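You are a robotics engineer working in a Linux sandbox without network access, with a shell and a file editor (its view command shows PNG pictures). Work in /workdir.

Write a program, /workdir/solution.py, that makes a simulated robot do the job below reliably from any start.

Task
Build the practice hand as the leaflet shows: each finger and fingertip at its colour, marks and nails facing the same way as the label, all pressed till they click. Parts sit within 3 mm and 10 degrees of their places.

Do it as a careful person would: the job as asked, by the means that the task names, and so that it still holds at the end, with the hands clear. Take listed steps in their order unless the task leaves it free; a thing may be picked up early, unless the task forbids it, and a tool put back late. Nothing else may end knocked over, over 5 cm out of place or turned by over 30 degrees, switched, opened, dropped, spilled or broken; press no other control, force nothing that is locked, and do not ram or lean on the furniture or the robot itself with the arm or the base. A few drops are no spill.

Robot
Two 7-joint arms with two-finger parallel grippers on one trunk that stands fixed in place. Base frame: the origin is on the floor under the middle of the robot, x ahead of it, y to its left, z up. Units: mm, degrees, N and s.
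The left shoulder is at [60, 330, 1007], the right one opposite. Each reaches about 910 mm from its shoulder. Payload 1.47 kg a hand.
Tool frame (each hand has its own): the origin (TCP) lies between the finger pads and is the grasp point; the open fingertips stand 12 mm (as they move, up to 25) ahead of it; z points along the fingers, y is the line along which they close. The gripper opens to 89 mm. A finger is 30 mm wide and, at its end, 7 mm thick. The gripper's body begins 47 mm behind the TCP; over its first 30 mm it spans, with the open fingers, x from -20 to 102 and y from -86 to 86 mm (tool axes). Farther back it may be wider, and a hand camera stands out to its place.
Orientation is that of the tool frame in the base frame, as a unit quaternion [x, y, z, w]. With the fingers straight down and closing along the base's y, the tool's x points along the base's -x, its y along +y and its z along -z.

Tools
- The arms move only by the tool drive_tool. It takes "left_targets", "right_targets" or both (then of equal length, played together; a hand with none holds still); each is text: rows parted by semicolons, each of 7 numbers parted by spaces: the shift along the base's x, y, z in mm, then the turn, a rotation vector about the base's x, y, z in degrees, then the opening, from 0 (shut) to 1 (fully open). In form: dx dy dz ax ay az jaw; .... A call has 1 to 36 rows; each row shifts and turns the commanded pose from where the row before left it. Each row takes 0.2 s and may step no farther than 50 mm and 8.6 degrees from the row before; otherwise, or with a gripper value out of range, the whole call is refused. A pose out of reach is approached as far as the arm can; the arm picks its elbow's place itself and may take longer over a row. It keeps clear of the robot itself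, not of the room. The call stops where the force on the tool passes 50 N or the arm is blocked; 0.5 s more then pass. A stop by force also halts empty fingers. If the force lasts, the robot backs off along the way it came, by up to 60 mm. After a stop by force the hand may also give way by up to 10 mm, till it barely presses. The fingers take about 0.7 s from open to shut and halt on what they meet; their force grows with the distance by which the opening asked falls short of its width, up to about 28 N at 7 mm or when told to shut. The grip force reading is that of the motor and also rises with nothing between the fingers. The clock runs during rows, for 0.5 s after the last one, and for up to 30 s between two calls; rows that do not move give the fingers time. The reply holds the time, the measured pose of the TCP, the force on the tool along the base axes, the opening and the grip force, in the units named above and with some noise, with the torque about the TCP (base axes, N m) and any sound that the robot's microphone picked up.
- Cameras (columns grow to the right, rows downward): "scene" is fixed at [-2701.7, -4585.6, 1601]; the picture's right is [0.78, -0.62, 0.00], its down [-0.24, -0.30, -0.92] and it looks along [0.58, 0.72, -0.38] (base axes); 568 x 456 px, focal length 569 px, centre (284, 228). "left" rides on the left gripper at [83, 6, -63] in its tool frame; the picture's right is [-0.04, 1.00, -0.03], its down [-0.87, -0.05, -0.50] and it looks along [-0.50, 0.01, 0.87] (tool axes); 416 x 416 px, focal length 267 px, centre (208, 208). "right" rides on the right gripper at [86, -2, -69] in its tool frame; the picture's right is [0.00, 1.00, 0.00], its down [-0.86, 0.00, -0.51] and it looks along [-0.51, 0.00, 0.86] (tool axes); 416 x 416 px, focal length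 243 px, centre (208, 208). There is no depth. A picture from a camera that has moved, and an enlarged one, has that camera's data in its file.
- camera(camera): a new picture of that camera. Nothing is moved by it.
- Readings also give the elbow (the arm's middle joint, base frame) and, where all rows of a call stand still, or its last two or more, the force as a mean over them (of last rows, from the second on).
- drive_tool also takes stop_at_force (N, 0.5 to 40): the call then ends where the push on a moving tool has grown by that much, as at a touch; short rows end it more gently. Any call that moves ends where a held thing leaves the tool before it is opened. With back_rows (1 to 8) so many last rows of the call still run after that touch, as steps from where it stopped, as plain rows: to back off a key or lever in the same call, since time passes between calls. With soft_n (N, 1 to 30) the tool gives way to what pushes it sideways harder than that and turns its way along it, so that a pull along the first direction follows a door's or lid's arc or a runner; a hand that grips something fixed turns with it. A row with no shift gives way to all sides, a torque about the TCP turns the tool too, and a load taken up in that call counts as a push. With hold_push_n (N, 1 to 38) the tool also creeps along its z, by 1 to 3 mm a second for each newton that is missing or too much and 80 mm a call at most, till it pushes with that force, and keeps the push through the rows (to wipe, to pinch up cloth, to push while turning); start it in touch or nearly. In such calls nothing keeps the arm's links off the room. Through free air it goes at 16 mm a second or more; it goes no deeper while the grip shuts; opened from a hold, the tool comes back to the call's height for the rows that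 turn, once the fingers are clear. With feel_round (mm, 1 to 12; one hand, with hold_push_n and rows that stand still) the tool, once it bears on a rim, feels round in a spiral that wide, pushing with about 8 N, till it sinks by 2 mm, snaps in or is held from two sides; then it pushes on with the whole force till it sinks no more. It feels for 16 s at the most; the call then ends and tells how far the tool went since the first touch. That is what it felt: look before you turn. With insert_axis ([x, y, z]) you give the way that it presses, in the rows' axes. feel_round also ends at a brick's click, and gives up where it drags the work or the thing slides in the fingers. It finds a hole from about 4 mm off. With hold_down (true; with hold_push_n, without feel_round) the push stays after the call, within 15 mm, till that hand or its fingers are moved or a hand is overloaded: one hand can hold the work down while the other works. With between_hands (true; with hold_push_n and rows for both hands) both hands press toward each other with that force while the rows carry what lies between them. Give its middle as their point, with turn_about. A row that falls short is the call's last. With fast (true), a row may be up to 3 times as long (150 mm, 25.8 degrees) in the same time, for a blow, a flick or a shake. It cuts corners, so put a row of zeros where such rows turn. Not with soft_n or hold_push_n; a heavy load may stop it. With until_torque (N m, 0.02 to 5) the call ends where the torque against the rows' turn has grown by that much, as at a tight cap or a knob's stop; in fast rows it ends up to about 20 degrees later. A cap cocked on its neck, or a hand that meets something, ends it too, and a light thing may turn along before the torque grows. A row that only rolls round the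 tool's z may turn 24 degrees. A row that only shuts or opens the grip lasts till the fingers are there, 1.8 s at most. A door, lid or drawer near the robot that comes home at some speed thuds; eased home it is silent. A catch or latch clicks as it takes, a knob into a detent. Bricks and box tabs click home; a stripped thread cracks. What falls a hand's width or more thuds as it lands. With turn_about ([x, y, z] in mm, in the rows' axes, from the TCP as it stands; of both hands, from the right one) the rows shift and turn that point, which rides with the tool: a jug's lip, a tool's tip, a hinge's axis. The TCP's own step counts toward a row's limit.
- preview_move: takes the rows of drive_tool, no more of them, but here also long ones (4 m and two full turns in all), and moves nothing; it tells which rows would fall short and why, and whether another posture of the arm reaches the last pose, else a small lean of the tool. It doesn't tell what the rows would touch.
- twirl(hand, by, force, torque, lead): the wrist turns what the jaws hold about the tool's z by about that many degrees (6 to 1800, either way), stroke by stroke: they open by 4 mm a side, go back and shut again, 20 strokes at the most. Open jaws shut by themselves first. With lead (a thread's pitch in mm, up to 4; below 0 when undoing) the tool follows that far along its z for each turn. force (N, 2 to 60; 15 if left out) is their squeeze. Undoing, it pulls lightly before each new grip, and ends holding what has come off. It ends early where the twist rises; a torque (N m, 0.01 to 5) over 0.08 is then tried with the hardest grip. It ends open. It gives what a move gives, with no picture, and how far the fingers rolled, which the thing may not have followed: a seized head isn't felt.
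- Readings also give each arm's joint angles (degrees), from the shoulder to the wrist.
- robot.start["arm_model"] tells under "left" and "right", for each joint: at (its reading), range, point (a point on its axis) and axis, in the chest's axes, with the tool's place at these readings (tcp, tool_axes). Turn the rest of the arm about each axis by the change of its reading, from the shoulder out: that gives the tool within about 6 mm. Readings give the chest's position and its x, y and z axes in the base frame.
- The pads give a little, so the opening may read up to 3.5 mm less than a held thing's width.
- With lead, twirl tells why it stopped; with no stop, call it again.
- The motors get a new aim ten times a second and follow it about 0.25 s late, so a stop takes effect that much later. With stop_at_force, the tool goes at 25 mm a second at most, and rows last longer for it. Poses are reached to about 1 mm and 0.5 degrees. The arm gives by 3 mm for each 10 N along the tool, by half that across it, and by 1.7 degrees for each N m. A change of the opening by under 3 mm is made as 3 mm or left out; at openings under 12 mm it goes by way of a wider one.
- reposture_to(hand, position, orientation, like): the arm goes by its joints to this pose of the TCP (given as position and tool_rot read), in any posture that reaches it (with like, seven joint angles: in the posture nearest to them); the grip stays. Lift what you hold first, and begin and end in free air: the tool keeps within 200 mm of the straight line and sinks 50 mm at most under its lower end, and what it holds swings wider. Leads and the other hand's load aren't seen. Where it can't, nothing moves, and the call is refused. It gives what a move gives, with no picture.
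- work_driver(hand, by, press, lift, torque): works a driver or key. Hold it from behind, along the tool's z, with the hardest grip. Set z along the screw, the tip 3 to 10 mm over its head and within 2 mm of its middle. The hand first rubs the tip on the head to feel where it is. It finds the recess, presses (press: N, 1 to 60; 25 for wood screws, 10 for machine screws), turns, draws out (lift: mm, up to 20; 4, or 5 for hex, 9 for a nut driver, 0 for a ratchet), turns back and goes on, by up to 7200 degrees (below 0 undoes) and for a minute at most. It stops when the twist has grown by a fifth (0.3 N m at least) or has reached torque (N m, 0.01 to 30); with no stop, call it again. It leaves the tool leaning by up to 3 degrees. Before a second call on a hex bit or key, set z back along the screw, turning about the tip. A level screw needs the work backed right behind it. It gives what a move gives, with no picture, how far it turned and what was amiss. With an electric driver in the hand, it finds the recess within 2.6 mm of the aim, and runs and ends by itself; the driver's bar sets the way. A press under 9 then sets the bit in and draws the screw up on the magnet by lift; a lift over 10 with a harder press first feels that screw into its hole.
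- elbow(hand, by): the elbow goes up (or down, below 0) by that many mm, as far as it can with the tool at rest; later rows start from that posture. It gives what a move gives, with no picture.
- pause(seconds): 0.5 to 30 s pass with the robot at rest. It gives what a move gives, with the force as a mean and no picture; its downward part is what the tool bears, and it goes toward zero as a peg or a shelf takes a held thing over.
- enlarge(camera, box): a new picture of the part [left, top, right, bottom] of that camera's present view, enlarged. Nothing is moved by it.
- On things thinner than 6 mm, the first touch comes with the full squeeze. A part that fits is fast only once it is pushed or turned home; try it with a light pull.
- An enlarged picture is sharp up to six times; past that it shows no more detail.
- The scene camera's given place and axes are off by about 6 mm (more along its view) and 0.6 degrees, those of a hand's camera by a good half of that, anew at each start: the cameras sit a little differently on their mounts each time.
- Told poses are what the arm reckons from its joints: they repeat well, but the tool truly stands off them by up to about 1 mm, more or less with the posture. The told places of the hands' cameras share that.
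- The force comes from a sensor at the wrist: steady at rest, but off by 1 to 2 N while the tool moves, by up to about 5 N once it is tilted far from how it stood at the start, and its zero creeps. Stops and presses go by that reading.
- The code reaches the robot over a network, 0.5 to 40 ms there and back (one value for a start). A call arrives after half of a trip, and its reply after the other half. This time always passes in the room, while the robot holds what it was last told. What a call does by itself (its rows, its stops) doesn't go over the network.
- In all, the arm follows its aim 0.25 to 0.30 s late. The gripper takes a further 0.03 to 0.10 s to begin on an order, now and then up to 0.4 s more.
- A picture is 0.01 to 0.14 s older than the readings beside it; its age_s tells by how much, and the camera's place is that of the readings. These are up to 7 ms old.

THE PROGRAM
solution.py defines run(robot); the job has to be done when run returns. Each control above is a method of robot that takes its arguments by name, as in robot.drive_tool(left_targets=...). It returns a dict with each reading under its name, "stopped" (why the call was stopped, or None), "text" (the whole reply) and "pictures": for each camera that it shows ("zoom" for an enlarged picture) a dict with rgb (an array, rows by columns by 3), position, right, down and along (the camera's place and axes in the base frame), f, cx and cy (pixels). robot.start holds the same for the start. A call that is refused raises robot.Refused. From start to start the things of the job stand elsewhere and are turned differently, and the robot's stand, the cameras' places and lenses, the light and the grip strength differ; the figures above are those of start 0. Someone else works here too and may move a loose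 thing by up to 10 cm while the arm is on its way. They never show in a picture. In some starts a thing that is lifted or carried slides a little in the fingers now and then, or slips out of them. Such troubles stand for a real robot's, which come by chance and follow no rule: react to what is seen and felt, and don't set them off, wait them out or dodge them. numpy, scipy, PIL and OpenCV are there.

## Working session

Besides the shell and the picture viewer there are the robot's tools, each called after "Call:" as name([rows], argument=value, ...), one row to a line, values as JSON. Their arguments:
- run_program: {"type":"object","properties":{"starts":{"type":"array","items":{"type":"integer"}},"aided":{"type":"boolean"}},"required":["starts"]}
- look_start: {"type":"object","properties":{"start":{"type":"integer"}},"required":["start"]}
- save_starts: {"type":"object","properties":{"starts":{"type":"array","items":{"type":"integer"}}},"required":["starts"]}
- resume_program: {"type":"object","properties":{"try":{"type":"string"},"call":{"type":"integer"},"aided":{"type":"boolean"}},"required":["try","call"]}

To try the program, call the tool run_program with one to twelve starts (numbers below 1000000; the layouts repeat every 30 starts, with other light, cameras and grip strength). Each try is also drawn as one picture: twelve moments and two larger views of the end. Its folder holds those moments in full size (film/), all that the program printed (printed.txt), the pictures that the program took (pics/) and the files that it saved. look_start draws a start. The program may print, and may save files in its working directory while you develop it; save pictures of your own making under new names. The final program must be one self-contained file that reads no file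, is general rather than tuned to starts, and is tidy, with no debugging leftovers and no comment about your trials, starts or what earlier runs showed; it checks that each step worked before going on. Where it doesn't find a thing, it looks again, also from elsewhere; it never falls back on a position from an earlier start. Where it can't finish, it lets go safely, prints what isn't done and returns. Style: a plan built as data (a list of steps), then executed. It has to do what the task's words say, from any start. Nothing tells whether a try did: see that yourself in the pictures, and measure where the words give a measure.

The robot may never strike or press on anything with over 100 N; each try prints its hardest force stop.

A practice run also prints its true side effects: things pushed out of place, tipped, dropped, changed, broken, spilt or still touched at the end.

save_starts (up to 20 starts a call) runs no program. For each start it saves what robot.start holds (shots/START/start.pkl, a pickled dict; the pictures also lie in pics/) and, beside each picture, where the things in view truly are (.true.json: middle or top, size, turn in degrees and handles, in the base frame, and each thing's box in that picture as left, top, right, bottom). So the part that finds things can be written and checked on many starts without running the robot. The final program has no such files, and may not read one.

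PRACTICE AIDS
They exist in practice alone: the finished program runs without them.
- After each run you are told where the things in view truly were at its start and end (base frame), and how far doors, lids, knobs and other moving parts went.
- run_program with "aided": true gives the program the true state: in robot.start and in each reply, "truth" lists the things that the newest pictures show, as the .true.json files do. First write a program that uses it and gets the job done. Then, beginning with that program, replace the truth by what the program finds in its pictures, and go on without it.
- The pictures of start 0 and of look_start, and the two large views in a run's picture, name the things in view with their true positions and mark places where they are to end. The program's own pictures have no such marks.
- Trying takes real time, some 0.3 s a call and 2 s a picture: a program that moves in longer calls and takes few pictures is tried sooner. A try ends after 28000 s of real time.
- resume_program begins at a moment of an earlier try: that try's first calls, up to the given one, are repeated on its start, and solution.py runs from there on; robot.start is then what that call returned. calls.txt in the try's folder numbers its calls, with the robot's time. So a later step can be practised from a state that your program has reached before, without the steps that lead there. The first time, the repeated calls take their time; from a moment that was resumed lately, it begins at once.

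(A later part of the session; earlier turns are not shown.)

```bash
cd /workdir && ls && wc -l src/*.py && cat dev/mk.sh && cat dev/ed.py
```

```text
dev
pics
runs
shots
solution.py
src
start0
   216 src/a_geom.py
    62 src/b_views.py
    92 src/c_shapes.py
   109 src/c_things.py
    79 src/d_render.py
   133 src/e_fit.py
    89 src/f_calib.py
   141 src/g_find.py
   212 src/h_scene.py
    74 src/i_room.py
   236 src/j_plan.py
   109 src/k_arms.py
   169 src/l_look.py
   340 src/m_build.py
  2061 total
#!/bin/bash
cd /workdir; cat src/*.py dev/wrap.py "$@" > solution.py; python3 -m pyflakes solution.py 2>/dev/null | head; python3 -c "import ast;ast.parse(open('/workdir/solution.py').read())"
import glob
def sub(f,a,b):
    f=glob.glob(f'/workdir/src/{f}_*.py')[0] if len(f)==1 else f
    s=open(f).read(); assert s.count(a)==1,(f,s.count(a),a[:60]); open(f,'w').write(s.replace(a,b))
def span(f,a,z,b):
    "replace from a up to (not including) z"
    f=glob.glob(f'/workdir/src/{f}_*.py')[0] if len(f)==1 else f
    s=open(f).read(); assert s.count(a)==1,(f,s.count(a),a[:60]); i=s.index(a); j=s.index(z,i+1) if z else len(s); open(f,'w').write(s[:i]+b+s[j:])
```

```bash
cd /workdir && cat src/m_build.py
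```

```text
# ---------------------------------------------------------------- taking, inserting and pressing

TRIES = 36


class Builder(Explorer):

    def __init__(self, robot):
        super().__init__(robot)
        self.stand_drawn_by, self.tried = np.zeros(3), []

    def fit_part(self, name):
        """Brings a part to its place and presses it home, coming back from setbacks."""
        part, self.tried = self.scene.things[name], []
        for _ in range(TRIES):
            try:
                (self.deliver if self.hold else self.take)(part)
                self.tried.append(self.goal)
            except Setback as setback:
                print(f'{name}: {setback}')
                self.tried.append(self.goal)
                self.recover()
            if part.fitted:
                return
        raise Lost(f'the {name} would not go home')

    def recover(self):
        """Gets the busy hand clear, and finds what has left its grip."""
        side, tool = self.busy, self.arms.tool(self.busy)
        self.arms.shift(side, 20 * UP, 5, stop_at_force=15)
        self.unwind(Room(self.scene.relief()))
        try:
            self.check_hold()
        except Setback:
            part, self.scene.held, self.hold = self.scene.held, None, None
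            self.hunt(part, tool[:3, 3])

    def take(self, part):
        arms, scene = self.arms, self.scene
        if part.pose is None:
            self.hunt(part, part.home[:3, 3])
        if part.kind == 'palm' and not part.upright:
            self.hunt(part, part.middle)
        side, grip, room = self.line_up(part)
        T = part.pose @ grip.pose
        arms.set_jaw(side, room.widest(T, grip.width))
        self.lower_round(side, T, grip, room)
        if not 0.6 * grip.width < arms.set_jaw(side, 0) < grip.width + 6:
            arms.set_jaw(side, room.widest(T, grip.width))
            raise Setback('the grip missed it')
        scene.held, self.hold = part, Hold(side, Grip(invert(part.pose) @ arms.tool(side), arms.opening(side)))
        self.measure(self.look_at_load(), sag=0.6)
        self.hold.slack = 1 if part.upright else 8
        at_home = np.all(np.less(apart(part.pose, part.home), (part.depth / 3, 10)))
        if at_home and self.press(arms.clicks) or arms.shift(side, 15 * UP, 4, stop_at_force=14) and at_home:
            self.let_go(part.home)
            part.fitted = True
        else:
            arms.shift(side, 25 * UP, 10)
            self.check_hold()

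    def line_up(self, part):
        """Hovers over the part till a fresh look bears out the chosen grip."""
        arms, scene, sightings, least = self.arms, self.scene, 0, CONFIRMED
        for _ in range(7):
            route = Route(scene, part, self.tried)
            if not route.exists():
                self.make_way(part)
                raise Setback('there was no room to take it')
            side, grip = route.first_grip({side: arms.tool(side) for side in SIDES})
            T = part.pose @ grip.pose
            top = place(part.pose, part.hull)[:, 2].max() - point(T, 25 * UP)[2]
            hover = within_reach(side, shifted(T, (top + 20 + part.shape.radius / 2) * UP))
            there = side == self.busy and max(apart(arms.tool(side), hover)) < 25
            if not (there and sightings):
                self.travel(side, hover, route.room.widest(hover, grip.width, 40))
            if sightings > (0 if there else 2):
                arms.slide(side, hover, 5, stop_at_force=6)
                return side, grip, route.room
            sightings += 1
            if not scene.confirm(part, [self.look(side, around(part.middle, part.shape.radius + 22))], least):
                sightings, least = 0, least / 2
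                self.hunt(part, part.middle)
        raise Setback('it does not keep still')

    def lower_round(self, side, T, grip, room):
        """Lowers the open pads round a part. Where they are to end just over the ground, they feel for it."""
        arms = self.arms
        gap = room.headroom(T, grip.width, grip.width + 5) + (finger_reach(arms.jaw[side]) - finger_reach(grip.width)) * T[2, 2]
        touch = self.feel_down(side, T, beyond=gap + 2.5 if gap < 4 else 0)
        if touch is not None and touch + gap > 4:
            arms.shift(side, 20 * UP, 5)
            self.review(T[:3, 3])
            self.goal = T
            raise Setback('the pads met something on their way down')
        arms.slide(side, T if touch is None else shifted(T, (touch + gap) * UP), 2, still=1)

    def feel_down(self, side, T, beyond, slow=6):
        """Lowers the tool to that pose and so far beyond. Tells how high over the pose it touched, if it did."""
        arms, start = self.arms, self.arms.commanded(side)
        heights = np.minimum([30, slow, -beyond], start[2, 3] - T[2, 3])
        stops = [start, *shifted(T, heights[:, None] * UP)]
        if arms.drive(side, [P for A, B, step in zip(stops, stops[1:], (5, 5, 1.5)) for P in glide(side, A, B, step)], stop_at_force=3.5):
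            return arms.tool(side)[2, 3] - T[2, 3]

    def look_at_load(self, *more):
        side = self.hold.side
        return self.look(side, np.vstack([place(self.arms.tool(side), self.load(side) * 1.2), *more]))

    def measure(self, view, sag=4):
        """Notes how the held part sits in the pads. One view hardly tells a sag from a shift, so the likely sag is given."""
        scene, hold, expected = self.scene, self.hold, view.load[0].pose
        pivot = point(expected, point(hold.grip.pose, 12 * UP) * UP)
        swung = pose(pivot, turn(np.r_[-130:-20:10, 30:140:10][:, None] * view.tool[:3, 1])) @ shifted(expected, -pivot)
        T, score = scene.settle(scene.held, expected, [view], scene.covers(scene.held, [view]), (sag, hold.slack, 1, 8, 8, 4),
                                axes(view.tool[:3, 1], UP), trust=0.025, rivals=swung)
        if score > (0.12 if max(apart(T, expected)) < 12 else 0.25):
            hold.grip, view.load[0].pose = replace(hold.grip, pose=invert(T) @ view.tool), T

    def deliver(self, part):
        """Takes the held part to its next stop."""
        scene, clicks = self.scene, self.arms.clicks
        kind, stop = Route(scene, part, self.tried).next_stop(self.hold.side, self.hold.grip)
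        if kind is None:
            return self.lay_aside()
        if kind in ('start', 'spot'):
            return self.set_down(stop)
        base = part.base if kind == 'home' else scene.things[kind]
        seat = invert(base.pose) @ stop
        self.insert(base, seat, force=10 if kind == 'home' else 6)
        if kind != 'home':
            self.let_go(base.pose @ seat)
            return scene.confirm(part, self.look_around(part.middle, part.shape.radius + 30, 2))
        clicked = self.press(clicks)
        self.let_go(part.home)
        part.fitted = clicked
        if not clicked:
            raise Setback('it did not click')

    def set_down(self, stop):
        side, planned = self.hold.side, self.hold.grip.pose
        self.travel(side, shifted(stop @ planned, 30 * UP))
        self.measure(self.look_at_load())
        if max(apart(planned, self.hold.grip.pose)) > 8:
            raise Setback('it has shifted in the grip')
        for _ in range(2):
            touch = self.feel_down(side, stop @ self.hold.grip.pose, beyond=8, slow=10) or 0
            self.check_hold()
            if touch < 4:
                break
        if touch > 12:
            self.scene.note_clutter(stop[:3, 3])
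            raise Setback('its place is taken')
        self.let_go(stop)

    def lay_aside(self):
        """Lets the held part down onto a free spot, however it sits in the pads."""
        scene, side = self.scene, self.hold.side
        spots = free_spots(scene, Room(scene.relief()), 30)
        spot = min(spots or [scene.held.middle], key=lambda spot: max(norm(spot - SHOULDER[side]), 700))
        T = spun(bearing(spot - SHOULDER[side]), spot + max(finger_reach(0), self.load(side)[:, 2].max()) * UP) @ pose(R=TOOL_DOWN)
        self.travel(side, shifted(T, 60 * UP))
        self.feel_down(side, T, beyond=25, slow=30)
        self.let_go(self.arms.tool(side) @ invert(self.hold.grip.pose))

    def insert(self, base, seat, force):
        """Puts the held part into a seat on the base, with no more than that force."""
        arms, scene, hold, part = self.arms, self.scene, self.hold, self.scene.held
        side, clicks = hold.side, arms.clicks
        # Held by its wrist, the palm fills the camera's view.
        blind = part.kind == 'palm' and not part.upright

        def tool_at(height, spin=0):
            return shifted(base.pose @ seat @ spun(spin) @ hold.grip.pose, height * UP)

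        def look_at_base():
            view = self.look(side, around(point(base.pose, seat[:3, 3]), 110))
            return view, blind or scene.confirm(scene.whole(base), [view], CONFIRMED - 0.05)

        planned = tool_at(0)
        self.travel(side, tool_at(part.depth + (20 if blind else 60)))
        afar, seen = look_at_base()
        if not seen:
            self.hunt(scene.whole(base), base.middle)
        if max(apart(planned, tool_at(0))) > 8:
            raise Setback(f'the {base.name} has moved')
        self.travel(side, tool_at(part.depth + 14))
        near = self.look_at_load(around(point(base.pose, seat[:3, 3]), 30 if part.round else 65))
        self.measure(near)
        if not blind:
            scene.refine(base, [near, afar])
        if max(apart(planned, tool_at(0))) > 10:
            raise Setback('it has shifted in the grip')
        spin = (0, 0, 5, -5)[hold.misses % 4]
        arms.slide(side, tool_at(part.depth + 5, spin), 3, stop_at_force=6)
        self.feel_down(side, tool_at(0, spin), beyond=2, slow=30)
        inside = np.clip(arms.tool(side)[2, 3] - 3, tool_at(0.72 * part.depth)[2, 3], tool_at(part.depth)[2, 3])
        if arms.tool(side)[2, 3] < tool_at(0.55 * part.depth)[2, 3] or self.ease_in(inside, force):
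            return
        arms.drive(side, hold_push_n=force, feel_round=4, insert_axis=DOWNWARD)
        sunk = self.ease_in(inside, force)
        look_at_base()
        if arms.clicks == clicks and (not sunk or norm((arms.tool(side) - tool_at(0))[:2, 3]) > 5 + hold.slack / 2):
            hold.misses += 1
            arms.shift(side, part.depth * UP, 3)
            raise Setback('it would not go in')

    def ease_in(self, height, force):
        """Pushes down and gives way sideways. Tells whether the tool gets below that height."""
        self.check_hold()
        self.arms.bear_down(self.hold.side, force, soft=1)
        self.check_hold()
        return self.arms.tool(self.hold.side)[2, 3] < height

    def press(self, clicks):
        """Presses harder and harder till the part clicks, or slides in the pads. Tells whether it has clicked."""
        arms, side = self.arms, self.hold.side
        lowest = (self.scene.held.home @ self.hold.grip.pose)[2, 3] - 4
        for force in (16, 25, 32, 38):
            self.check_hold()
            if arms.clicks == clicks and arms.tool(side)[2, 3] > lowest:
                arms.bear_down(side, force, soft=2)
        return arms.clicks > clicks

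    def let_go(self, T):
        """Leaves the held part at that pose, and draws the hand clear of it."""
        arms, scene, part, side = self.arms, self.scene, self.scene.held, self.hold.side
        tool = arms.tool(side)
        arms.set_jaw(side, Room(scene.relief()).widest(tool, self.hold.grip.width))
        part.pose, scene.held, self.hold = T, None, None
        top = place(T, part.hull)[:, 2].max() - point(tool, 25 * UP)[2]
        arms.shift(side, (top + 15) * UP if part.round else -50 * tool[:3, 2], 10, still=1)

    def push(self, stroke):
        """Pushes a thing along the table, and tells how far it went."""
        arms, scene, side, thing, before = self.arms, self.scene, stroke.side, stroke.thing, stroke.thing.middle
        self.travel(side, shifted(stroke.start, 35 * UP), opening=0)
        touch = self.feel_down(side, stroke.start, beyond=0)
        if touch is None or touch < 3:
            arms.slide(side, shifted(stroke.end, (0 if touch is None else touch + 1) * UP), 2.5, still=8, stop_at_force=22)
            scene.put(thing, shifted(thing.pose, stroke.by + (arms.tool(side) - stroke.end)[:3, 3] * [1, 1, 0]))
            arms.shift(side, -12 * unit(stroke.by), 4, stop_at_force=10)
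        arms.shift(side, 30 * UP, 5, stop_at_force=10)
        self.hunt(scene.whole(thing), thing.middle)
        return thing.middle - before

    def make_way(self, part):
        """Where no grip takes the part home: looks afresh, then draws the stand nearer or pushes something aside."""
        scene = self.scene

        def helps(stroke):
            thing = part if stroke.thing.flat else stroke.thing
            before, thing.pose = thing.pose, shifted(thing.pose, stroke.by)
            exists, thing.pose = Route(scene, part).exists(), before
            return exists

        self.review(part.middle)
        self.hunt(part, part.middle)
        route = Route(scene, part)
        if np.isinf(route.put[1]).all():
            self.draw_stand_near(self.spare_reach(np.zeros((1, 3)))[0] + 15)
        elif not route.exists() and (strokes := list(islice(push_strokes(scene, loosening_pushes(scene, part)), 8))):
            self.push(next(filter(helps, strokes), strokes[0]))

    def shift_stand(self, fault):
        """Pushes the stand as long as a shift lessens the fault, which is given as a function of shifts."""
        stand = self.scene.things['stand']
        for _ in range(4):
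            shifts = np.vstack([np.zeros(3), free_shifts(self.scene, stand, 44)])
            faults = fault(shifts)
            pushes = [(stand, shifts[k]) for k in np.argsort(faults + norm(shifts) / 4) if faults[k] < faults[0] - 7]
            if not (stroke := next(push_strokes(self.scene, pushes[:40]), None)):
                return
            self.stand_drawn_by += self.push(stroke)

    def spare_reach(self, shifts):
        """How much reach is left over the farthest fingertip's place, for each of these shifts of the stand."""
        tops = place(self.scene.things['palm'].home, [SOCKETS[colour] + (FINGER_LENGTH[colour] + 45) * UP for colour in COLOURS])
        tools = pose(tops + shifts[:, None], TOOL_DOWN)
        return np.max([posture(side, tools).spare for side in SIDES], 0).reshape(len(shifts), -1).min(1)

    def draw_stand_near(self, least_spare=5):
        """Pushes the stand toward the robot: a little for ease, and further only to have that much reach to spare."""
        def fault(shifts):
            spare, drawn = self.spare_reach(shifts), norm(self.stand_drawn_by + shifts)
            return np.maximum([15 - spare, 6 * (least_spare - spare), 2 * (drawn - 38)], 0).sum(0)

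        self.shift_stand(fault)

    def put_stand_back(self):
        self.shift_stand(lambda shifts: np.maximum(norm(self.stand_drawn_by + shifts) - 36, 0))

    def inspect(self):
        """Looks at the finished hand from three sides."""
        scene = self.scene
        hand = scene.whole(scene.things['stand'])
        views = self.look_around(hand.middle, 130, 3, tilt=45)
        scene.confirm(hand, views)
        for part in scene.members(hand)[1:]:
            T, score = scene.settle(part, part.home, views, scene.covers(part, views), trust=0.05)
            distance, angle = apart(T, part.home)
            if score < CONFIRMED / 2 or distance > 4 or angle > 60:
                print(f'The {part.name} clicked, but it does not look right in its place.')

    def withdraw(self):
        """Puts down what is still held, and takes the hands clear."""
        if self.hold:
            with suppress(Setback):
                self.lay_aside()
        if self.busy:
            with suppress(Setback):
                self.travel(self.busy, PARKED[self.busy])


# ---------------------------------------------------------------- the job

ORDER = ('teal', 'yellow', 'red', 'pink', 'purple')
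PLAN = [
    ('survey',),
    ('find_parts',),
    ('draw_stand_near',),
    ('fit_part', 'palm'),
    *(('fit_part', f'{colour} finger') for colour in ORDER),
    *(('fit_part', f'{colour} tip') for colour in ORDER),
    ('put_stand_back',),
    ('inspect',),
]


def run(robot):
    builder = Builder(robot)
    for number, (step, *arguments) in enumerate(PLAN):
        try:
            getattr(builder, step)(*arguments)
        except (Lost, Setback, robot.Refused) as trouble:
            print(f'Stopped: {trouble}. Not done:', ', '.join(' '.join(step).replace('_', ' ') for step in PLAN[number:]))
            break
    builder.withdraw()
```

```bash
cd /workdir && cat src/j_plan.py src/k_arms.py
```

```text
# ---------------------------------------------------------------- how to hold a part, and where to change the hold

EYE, SIGHT = (85, 0, -66), np.linspace(0.12, 0.8, 12)[:, None]


@dataclass
class Grip:
    """The tool's pose in a part's frame, the part's width between the pads, and what speaks against this hold."""
    pose: np.ndarray
    width: float
    cost: float = 0


def side_grips(width, span, spins, leans, depths, lows):
    """Holds across a part's axis, which the pads must cover somewhere within the span.

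    The tool is spun about that axis and leans from it. Its pads reach so low, and some depth past the axis."""
    spin, lean, depth, low = lattice(spins, leans, depths, lows).T
    R, reach = turn(lean[:, None] * EY) @ TOOL_DOWN, finger_reach(width)
    pad_end = np.column_stack([15 * abs(R[:, 0, 0]) - depth, 0 * depth, low - 15 * R[:, 2, 0]])
    poses = spun(spin) @ pose(pad_end - reach * R[:, :, 2], R)
    x, _, z = np.moveaxis(place(invert(poses), lattice([0], [0], np.arange(*span))), -1, 0)
    covered = ramp(np.min([15 - abs(x), reach - z, z - reach + 38], 0), -1, 3).sum(1)
    return [Grip(T @ flip, width, 6 / length) for flip in spun([0, 180]) for T, length in zip(poses, covered) if length > 2.5]


def grips(part):
    """Holds for the part when it stands, the usual ones for it as it lies now, and further ones for tight places."""
    up, further = bearing(part.pose[2, :3]), []
    if part.kind == 'palm':
        standing = side_grips(29, (84, 112), (0, 180), (0, 8, 16, 25, 35), [20], [88])
        lying = [grip for lean, depth in product((45, 52, 60, 75, 90, 105, 120), (3, 7, 11))
                 for grip in side_grips(56, (0, 26), [90 * np.sign(up)], [lean], [depth], [below_flare(lean, depth)])]
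    else:
        length = 17 if part.kind == 'tip' else part.shape.high[2] - 9
        lows = (1.5, 6) if part.kind == 'tip' else (length - 24, length - 11)
        standing = side_grips(17, (0, length), range(0, 360, 15), (0, 10, 20, 32, 44, 56), (15, 7), lows)
        lows = (1.5, length - 8) + ((-1, -3) if part.kind == 'tip' else (length / 2 - 7, length - 18))
        lying = side_grips(17, (0, length), [up], (30, 37, 45, 52, 60), (6.5, 4), lows)
        further = side_grips(17, (0, length), up + np.arange(-18, 19, 9), (30, 37, 45, 52, 60, *range(70, 151, 10)),
                             (6.5, 4), np.arange(-22.5, length - 4, 4))
        ends = part.shape.low[2], part.shape.high[2]
        further += [Grip(spun(up + lean, np.mean(ends) * UP) @ pose((finger_reach(np.ptp(ends)) - depth, aside, 0), axes(-EX, sign * EY)),
                         np.ptp(ends), 4 - depth / 5 + abs(aside) / 10)
                    for lean, depth, aside, sign in product((0, 20, -20, 35, -35), (6, 3), (0, 9, -9), (1, -1))]

    def clears_body(grip):
        points = place(invert(grip.pose), part.hull)[:, None]
        return not np.all((points > BODY[:, 0] - 3) & (points < BODY[:, 1] + 3), -1).any()

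    return [list(filter(clears_body, group)) for group in ((standing, [], []) if part.upright else (standing, lying, further))]


def below_flare(lean, depth):
    """How low the pads must reach on the palm's wrist for their upper edge to stay below its flare."""
    lean = np.radians(lean)
    return 27 - 30 * np.sin(lean) - max(0, (4.5 + depth) / np.tan(lean))


def free_spots(scene, room, radius, count=7):
    """Places near the stand that are level within that radius and have the most room around them."""
    grid = zone_grid(1, 0)
    grid[..., 2] = room.relief
    level = (cv2.morphologyEx(room.relief, cv2.MORPH_GRADIENT, disc(1)) < 1) & (scene.inland > 0)
    low = room.relief < scene.table + BOARD_THICKNESS + 1
    level, low = (cv2.distanceTransform(area.astype(np.uint8), cv2.DIST_L2, 3)[::5, ::5] for area in (level & low, low))
    grid, inland = grid[::5, ::5], scene.inland[::5, ::5]
    merit = (np.minimum(low, 70) - norm(grid - scene.things['stand'].middle) / 12 - abs(reach_to(grid) - 560) / 5
             - np.maximum(110 - inland, 0) / 2 - 1000 * ((level < radius) | (inland < 50)))
    spots = []
    while len(spots) < count and merit.max() > -500:
        spots.append(grid[np.unravel_index(merit.argmax(), merit.shape)])
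        merit[norm(grid - spots[-1]) < 70] = -1000
    return spots


class Route:
    """The cheapest ways for a part from where it is to its home, with stops at which the hold is changed.

    Tool poses cost more for each time that they have been tried."""

    def __init__(self, scene, part, tried=()):
        self.part, self.tried, self.room = part, tried, Room(scene.relief([part]))
        self.kinds, self.stops = map(np.array, zip(('start', part.pose), ('home', part.home), *self.stopovers(scene)))
        on_end = (part.kind == 'palm') & (self.kinds == 'spot') & (self.stops[:, 2, 2] > 0.9)
        self.drop = np.select([on_end | (self.kinds == 'stand'), self.kinds == 'spot'], [10, 3.5])
        standing, lying, further = grips(part)
        many = 400 if part.kind == 'finger' else 100
        self.grips = lying + self.best(standing, 1, many) + (self.best(further, 0, 120) if lying else self.best(standing, 0, many))
        self.put, self.take = self.costs(self.grips)
        toll = 5 + norm(self.stops[:, :3, 3] - part.home[:3, 3]) / 500 + 12 * (self.kinds == 'palm') + 30 * (self.kinds == 'stand')
        toll[:2] = 30, 0
        self.rest = np.where(self.kinds == 'home', 0, 1000.0)
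        for _ in range(4):
            self.onward = (self.put + self.rest[:, None, None]).min(0)
            self.rest = np.minimum(self.rest, toll + (self.take + self.onward).min((1, 2), initial=np.inf))

    def stopovers(self, scene):
        """Free spots on the table, and the holes or the peg that keep the part upright, either way round."""
        part, rests = self.part, []
        if not part.upright:
            R = turn(-bearing(part.pose[:3, 2]) * UP) @ part.pose[:3, :3]
            rests.append(axes(EX, R[:, 0]) if part.round else R)
        if part.kind != 'finger':
            rests.append(np.eye(3))
        outline = part.shape.corners[::7, 0]
        for R, spot in product(rests, free_spots(scene, self.room, 42 if part.kind == 'palm' else 18)):
            T = spun(range(0, 360, 30), spot) @ pose(-R @ (0, 0, part.shape.middle[2]), R)
            T = shifted(T, -scene.gap(part, T)[:, None] * UP)
            yield from (('spot', stop) for stop in T[self.room.clearance(T, outline, 9) > -0.5])
        if part.kind == 'palm':
            yield from (('stand', stop) for stop in part.home @ spun((0, 180)))
        if part.kind == 'finger':
            for name, holes in ('rack', RACK_HOLES), ('palm', sorted(set(SOCKETS.values()) - {part.seat})):
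                T = np.array([scene.things[name].pose @ spun(spin, hole) for hole, spin in product(holes, (0, 180))])
                yield from ((name, stop) for stop in T[self.room.above(T[:, None, :3, 3], 11) > -3])

    def best(self, grips, stop, count):
        """So many grips that are cheap at this stop, with the tool turned in as many ways as may be."""
        cost = self.costs(grips, [stop])[1, 0].min(1)
        grips = [grips[k] for k in np.argsort(cost) if cost[k] < np.inf]
        rank = crowding(9.1 * np.reshape([grip.pose[:3, 1:3] for grip in grips], (-1, 6)) + 10.5)
        return [grips[k] for k in np.argsort(np.sort(cost)[:len(rank)] + rank / 2)[:count]]

    def costs(self, grips, stops=slice(None), grace=0):
        """What it costs to put the part down, and to take it up: at each stop, with each grip, by each hand."""
        tools = self.stops[stops, None] @ np.reshape([grip.pose for grip in grips], (-1, 4, 4))
        widths, own = np.reshape([(grip.width, grip.cost) for grip in grips], (-1, 2)).T
        lean = np.degrees(np.arccos(-tools[..., 2, 2].clip(-1, 1)))
        cost = np.full((2, *lean.shape, 2), np.inf)
        for width in set(widths):
            stop, grip = np.nonzero((widths == width) & (lean < 64 + 2 * grace) & (abs(tools[..., 2, 1]) < 0.35))
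            if not len(stop):
                continue
            T, drop, at_home = tools[stop, grip], self.drop[stops][stop], self.kinds[stops][stop] == 'home'
            tight, roomy = (self.room.headroom(T, width, width + 5 - 2 * grace, more) - 0.5 for more in (0, 3))
            base = own[grip] + (lean[stop, grip] / 50)**2 + at_home * lean[stop, grip] / 5
            base += np.maximum(-tight, 0) / 5 + 1.5 * (roomy < np.minimum(tight, 0) - 1)
            sights = point(T, EYE)[:, None] * SIGHT + self.stops[stops][stop, None, :3, 3] * (1 - SIGHT)
            base += 1.5 * (self.room.above(sights, 4) < -12)
            for before in self.tried:
                base += 2.5 * np.exp(-(norm((T - before)[:, :2, 3]) / 30)**2 - 3 * np.square(T - before)[:, :3, :3].sum((1, 2)))
            base = np.where([tight < -drop - grace * (drop > 0), tight < 0], np.inf, base)
            for k, side in enumerate(SIDES):
                arm, above, higher = (posture(side, shifted(T, height * UP)) for height in (0, 22, 60))
                ease = np.minimum(arm.ease(), above.ease()) + grace
                ease[self.room.arm_headroom(side, T) < -3 * grace] = -1
                strain = 2 * np.exp(-abs(ease) / 20) + np.maximum(-higher.spare, 0) / 3 + wrist_tipping(arm.joints)
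                cost[:, stop, grip, k] = base + np.where(ease < 0, np.inf, strain)
        return cost

    def exists(self):
        return (self.take[0] + self.onward).min(initial=np.inf) < 1000

    def first_grip(self, tools):
        """The hand and the grip to begin with. Of equals, that is best which a tool is nearest to."""
        totals = self.take[0] + self.onward
        for (g, grip), (k, side) in product(enumerate(self.grips), enumerate(SIDES)):
            distance, angle = apart(tools[side], self.stops[0] @ grip.pose)
            totals[g, k] += min(angle / 20, 1.5) if distance < 150 else 1.5
        g, k = np.unravel_index(totals.argmin(), totals.shape)
        return SIDES[k], self.grips[g]

    def next_stop(self, side, grip):
        """The kind and the pose of the stop to go to with this hold, which is never quite as it was planned; or no kind."""
        totals = self.costs([grip], grace=2)[0, :, 0, SIDES.index(side)] + self.rest
        return self.kinds[totals.argmin()] if totals.min() < np.inf else None, self.stops[totals.argmin()]


# ---------------------------------------------------------------- how to push a thing along the table

def free_shifts(scene, thing, longest):
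    """The level shifts that take the thing neither into one that won't give way nor to the table's edge."""
    shifts = heading(np.arange(0.0, 360, 10))[:, None] * np.arange(4, longest + 1, 4)[:, None]
    points = place(thing.pose, thing.shape.corners[::3, 0])
    room = Room(scene.relief([other for other in scene.known() if other.lying] + scene.members(thing)))
    moved = points + shifts[:, :, None]
    free = room.above(moved, 1) > min(room.above(points, 1), 0) - 3
    free &= scene.inland[cells(moved)].min(-1) > min(scene.inland[cells(points)].min(), 45 if thing.round else 25)
    return shifts[np.minimum.accumulate(free, 1)]


def loosening_pushes(scene, part):
    """Things to push and their shifts, roughly those first that leave the part with the most room."""
    neighbours = [thing for thing in scene.known([part])
                  if thing.lying and norm(thing.middle - part.middle) < thing.shape.radius + part.shape.radius]
    pushes, gains = [], []
    for thing in neighbours + [scene.things['rack'] if part.upright and part.round else part]:
        crowd = cv2.GaussianBlur(np.float32(scene.relief([thing]) > scene.table + BOARD_THICKNESS + 3), None, 14)
        points, shifts = place(thing.pose, thing.hull), free_shifts(scene, thing, 20 if thing.flat else 40)
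        for by in shifts[norm(shifts) > 14]:
            pushes.append((thing, by))
            gains.append(np.mean(crowd[cells(points)] - crowd[cells(points + by)]) + RANDOM.normal(0, 0.03))
    return [pushes[k] for k in np.argsort(gains)[::-1]]


@dataclass
class Stroke:
    """A push of a thing by the shut pads of a hand, which go from the start to the end."""
    thing: Thing
    by: np.ndarray
    side: str
    start: np.ndarray
    end: np.ndarray


def push_stroke(scene, thing, by):
    """The lowest stroke that there is room for, or None. The bare stand is pushed by its peg."""
    points, way, strokes = place(thing.pose, thing.shape.corners[:, 0]), unit(by), {}
    centre = points.mean(0) if thing.round else thing.middle
    if scene.members(thing) == [scene.things['stand']]:
        points = points[points[:, 2] > scene.things['palm'].home[2, 3]]
        points = np.vstack([points, points - 18 * UP])
    along, across, height = (points - centre).dot(axes(UP, way)).T
    crowded, cleared = Room(scene.relief()), Room(scene.relief(scene.members(thing)))
    for side, yaw, lean in product(SIDES, range(0, 360, 90), (0, 10, 20, 30)):
        R = turn(lean * unit(np.cross(centre - SHOULDER[side], UP))) @ turn((bearing(way) + yaw) * UP) @ TOOL_DOWN
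        half_length, half_width = (8, 15) if yaw % 180 else (15, 8)
        slope = R[:, 2] @ way / R[2, 2]
        met = (along - (height - height.min()) * slope)[abs(across) < abs(across).min() + half_width].min()
        touching = centre + height.min() * UP + way * (met - half_length) - finger_reach(0) * R[:, 2]
        path = pose(touching + way * np.linspace(-16, norm(by), 20)[:, None], R)
        rise = 2 - min(cleared.headroom(path, 0, 0, 1).min(), crowded.headroom(path[0], 0, 0, 3),
                       crowded.clearance(path[0], hull_points(BODY, 14), 22), 0)
        path = shifted(path, rise * (UP + way * np.linspace(0, max(slope, 0), 20)[:, None]))
        reached = posture(side, shifted(path, 40 * UP)).ease().min() > 0 and crowded.arm_headroom(side, path).min() > 0
        if reached and rise < (11.5 if thing.round else 16):
            strokes[rise + (lean + half_length) / 10 + abs(twist(side, path[0])) / 200] = Stroke(thing, by, side, path[0], path[-1])
    return strokes[min(strokes)] if strokes else None


def push_strokes(scene, pushes):
    """Strokes for those of these pushes that there is room for."""
    return filter(None, (push_stroke(scene, thing, by) for thing, by in pushes))


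# ---------------------------------------------------------------- driving the arms

MOST_ROWS = 36
DOWNWARD = [0, 0, -1]


class Setback(Exception):
    """Something went otherwise than planned; a new look and a new try may mend it."""


class Lost(Exception):
    """The job cannot go on."""


class Arms:
    """The robot's controls, in terms of poses."""

    def __init__(self, robot):
        self.robot, self.reading = robot, robot.start
        self.jaw = {side: self.opening(side) for side in SIDES}
        self.lens = {side: View(robot.start['pictures'][side]) for side in SIDES}
        self.mount = {side: invert(self.tool(side)) @ self.lens[side].told for side in SIDES}
        self.correction = dict.fromkeys(SIDES, np.eye(4))
        self.aim, self.clicks, self.pushing = {side: self.tool(side) for side in SIDES}, 0, False

    def tool(self, side):
        return pose(self.reading[f'{side}_position'], Rotation.from_quat(self.reading[f'{side}_tool_rot']).as_matrix())

    def opening(self, side):
        return self.reading[f'{side}_opening']

    def commanded(self, side):
        """The pose from which the next rows count. The tool comes to rest a little off it."""
        aim, tool = self.aim[side], self.tool(side)
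        return halfway(aim, tool) if max(apart(aim, tool)) < 1.3 else tool

    def drive(self, side, poses=(), still=2, **options):
        """Runs through the poses, a row each, and then stands still for some rows. Tells why it stopped, if it did."""
        poses = list(poses)
        poses += [poses[-1] if poses else self.commanded(side)] * still
        while poses:
            track = np.array([self.commanded(side)] + poses)
            turns = rotvec(track[1:, :3, :3] @ track[:-1, :3, :3].swapaxes(1, 2))
            rows = np.column_stack([np.diff(track[:, :3, 3], axis=0), turns])
            parts = np.maximum(norm(rows[:, :3]) / 49, norm(turns) / 8.5).astype(int) + 1
            if parts.max() > 3:
                return 'off its way'
            count = np.searchsorted(parts.cumsum(), MOST_ROWS, 'right')
            rows = np.repeat((rows / parts[:, None])[:count], parts[:count], 0)
            text = ';'.join(' '.join(f'{value:.3f}' for value in (*row, self.jaw[side] / FULL_OPENING)) for row in rows)
            self.reading = self.robot.drive_tool(**{f'{side}_targets': text}, **options)
            self.aim[side], self.pushing = track[count], 'hold_push_n' in options
            self.clicks += any('heard' in line and 'snap' in line for line in self.reading['text'].splitlines())
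            if self.reading['stopped'] or 'out of reach' in self.reading['text']:
                return self.reading['stopped'] or 'out of reach'
            del poses[:count]

    def bear_down(self, side, force, soft):
        """Pushes down with that force, giving way to any sideways push that is more than soft."""
        self.drive(side, still=13, hold_push_n=force, soft_n=soft, insert_axis=DOWNWARD)

    def slide(self, side, goal, step, **options):
        return self.drive(side, glide(side, self.tool(side), goal, step), **options)

    def shift(self, side, by, step, **options):
        return self.slide(side, shifted(self.tool(side), by), step, **options)

    def set_jaw(self, side, opening):
        # A push lasts beyond its call, and would throw the hand down as the pads let go.
        if self.pushing:
            self.bear_down(side, 3, soft=2)
        self.jaw[side] = min(opening, FULL_OPENING)
        self.drive(side, still=3)
        return self.opening(side)

    def joints(self, side):
        return np.array(self.reading[f'{side}_joint angles'])

    def wound_up(self, side):
        """Whether the arm is far from its usual posture, or where it may flip into another one."""
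        joints = self.joints(side)
        return abs(posture(side, self.tool(side)).joints[0] - joints).max() > 45 or wrist_tipping(joints) or joints[3] < STRAIGHT_ELBOW

    def reposture(self, side, T, joints):
        """Takes the arm by its joints to that pose and posture. Tells whether it went."""
        with suppress(self.robot.Refused):
            self.reading = self.robot.reposture_to(hand=side, position=T[:3, 3].tolist(), like=joints.tolist(),
                                                   orientation=Rotation.from_matrix(T[:3, :3]).as_quat().tolist())
            return not self.reading['stopped']
        return False

    def aimed(self, side, target, distance, azimuth, tilt, yaw):
        """The tool's pose from which its camera has the target in the open part of its picture."""
        sight = heading(azimuth) * np.sin(np.radians(tilt)) - UP * np.cos(np.radians(tilt))
        R = axes(sight, heading(yaw)) @ axes(self.mount[side][:3, :3] @ (0, -0.21, 1), EX).T
        return pose(target - sight * distance - R @ self.mount[side][:3, 3], R)

    def picture(self, side, points=None):
        """A view from that hand's camera, enlarged to these points if any are given."""
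        lens = self.lens[side]
        lens.camera = self.tool(side) @ self.mount[side] @ self.correction[side]
        at = np.array([(0, 0), lens.size]) if points is None else np.clip(lens.project(points), 0, lens.size)
        half = int(np.clip(np.ptp(at, axis=0).max(), lens.size[0] / 6, lens.size[0]) / 2)
        middle = np.clip((at.min(0) + at.max(0)) / 2, half, lens.size - half).astype(int)
        reply = self.robot.enlarge(camera=side, box=np.append(middle - half, middle + half).tolist())
        picture = reply['pictures']['zoom']
        return View(picture, side, camera_pose(picture) @ invert(self.mount[side]), self.opening(side), self.correction[side])
```

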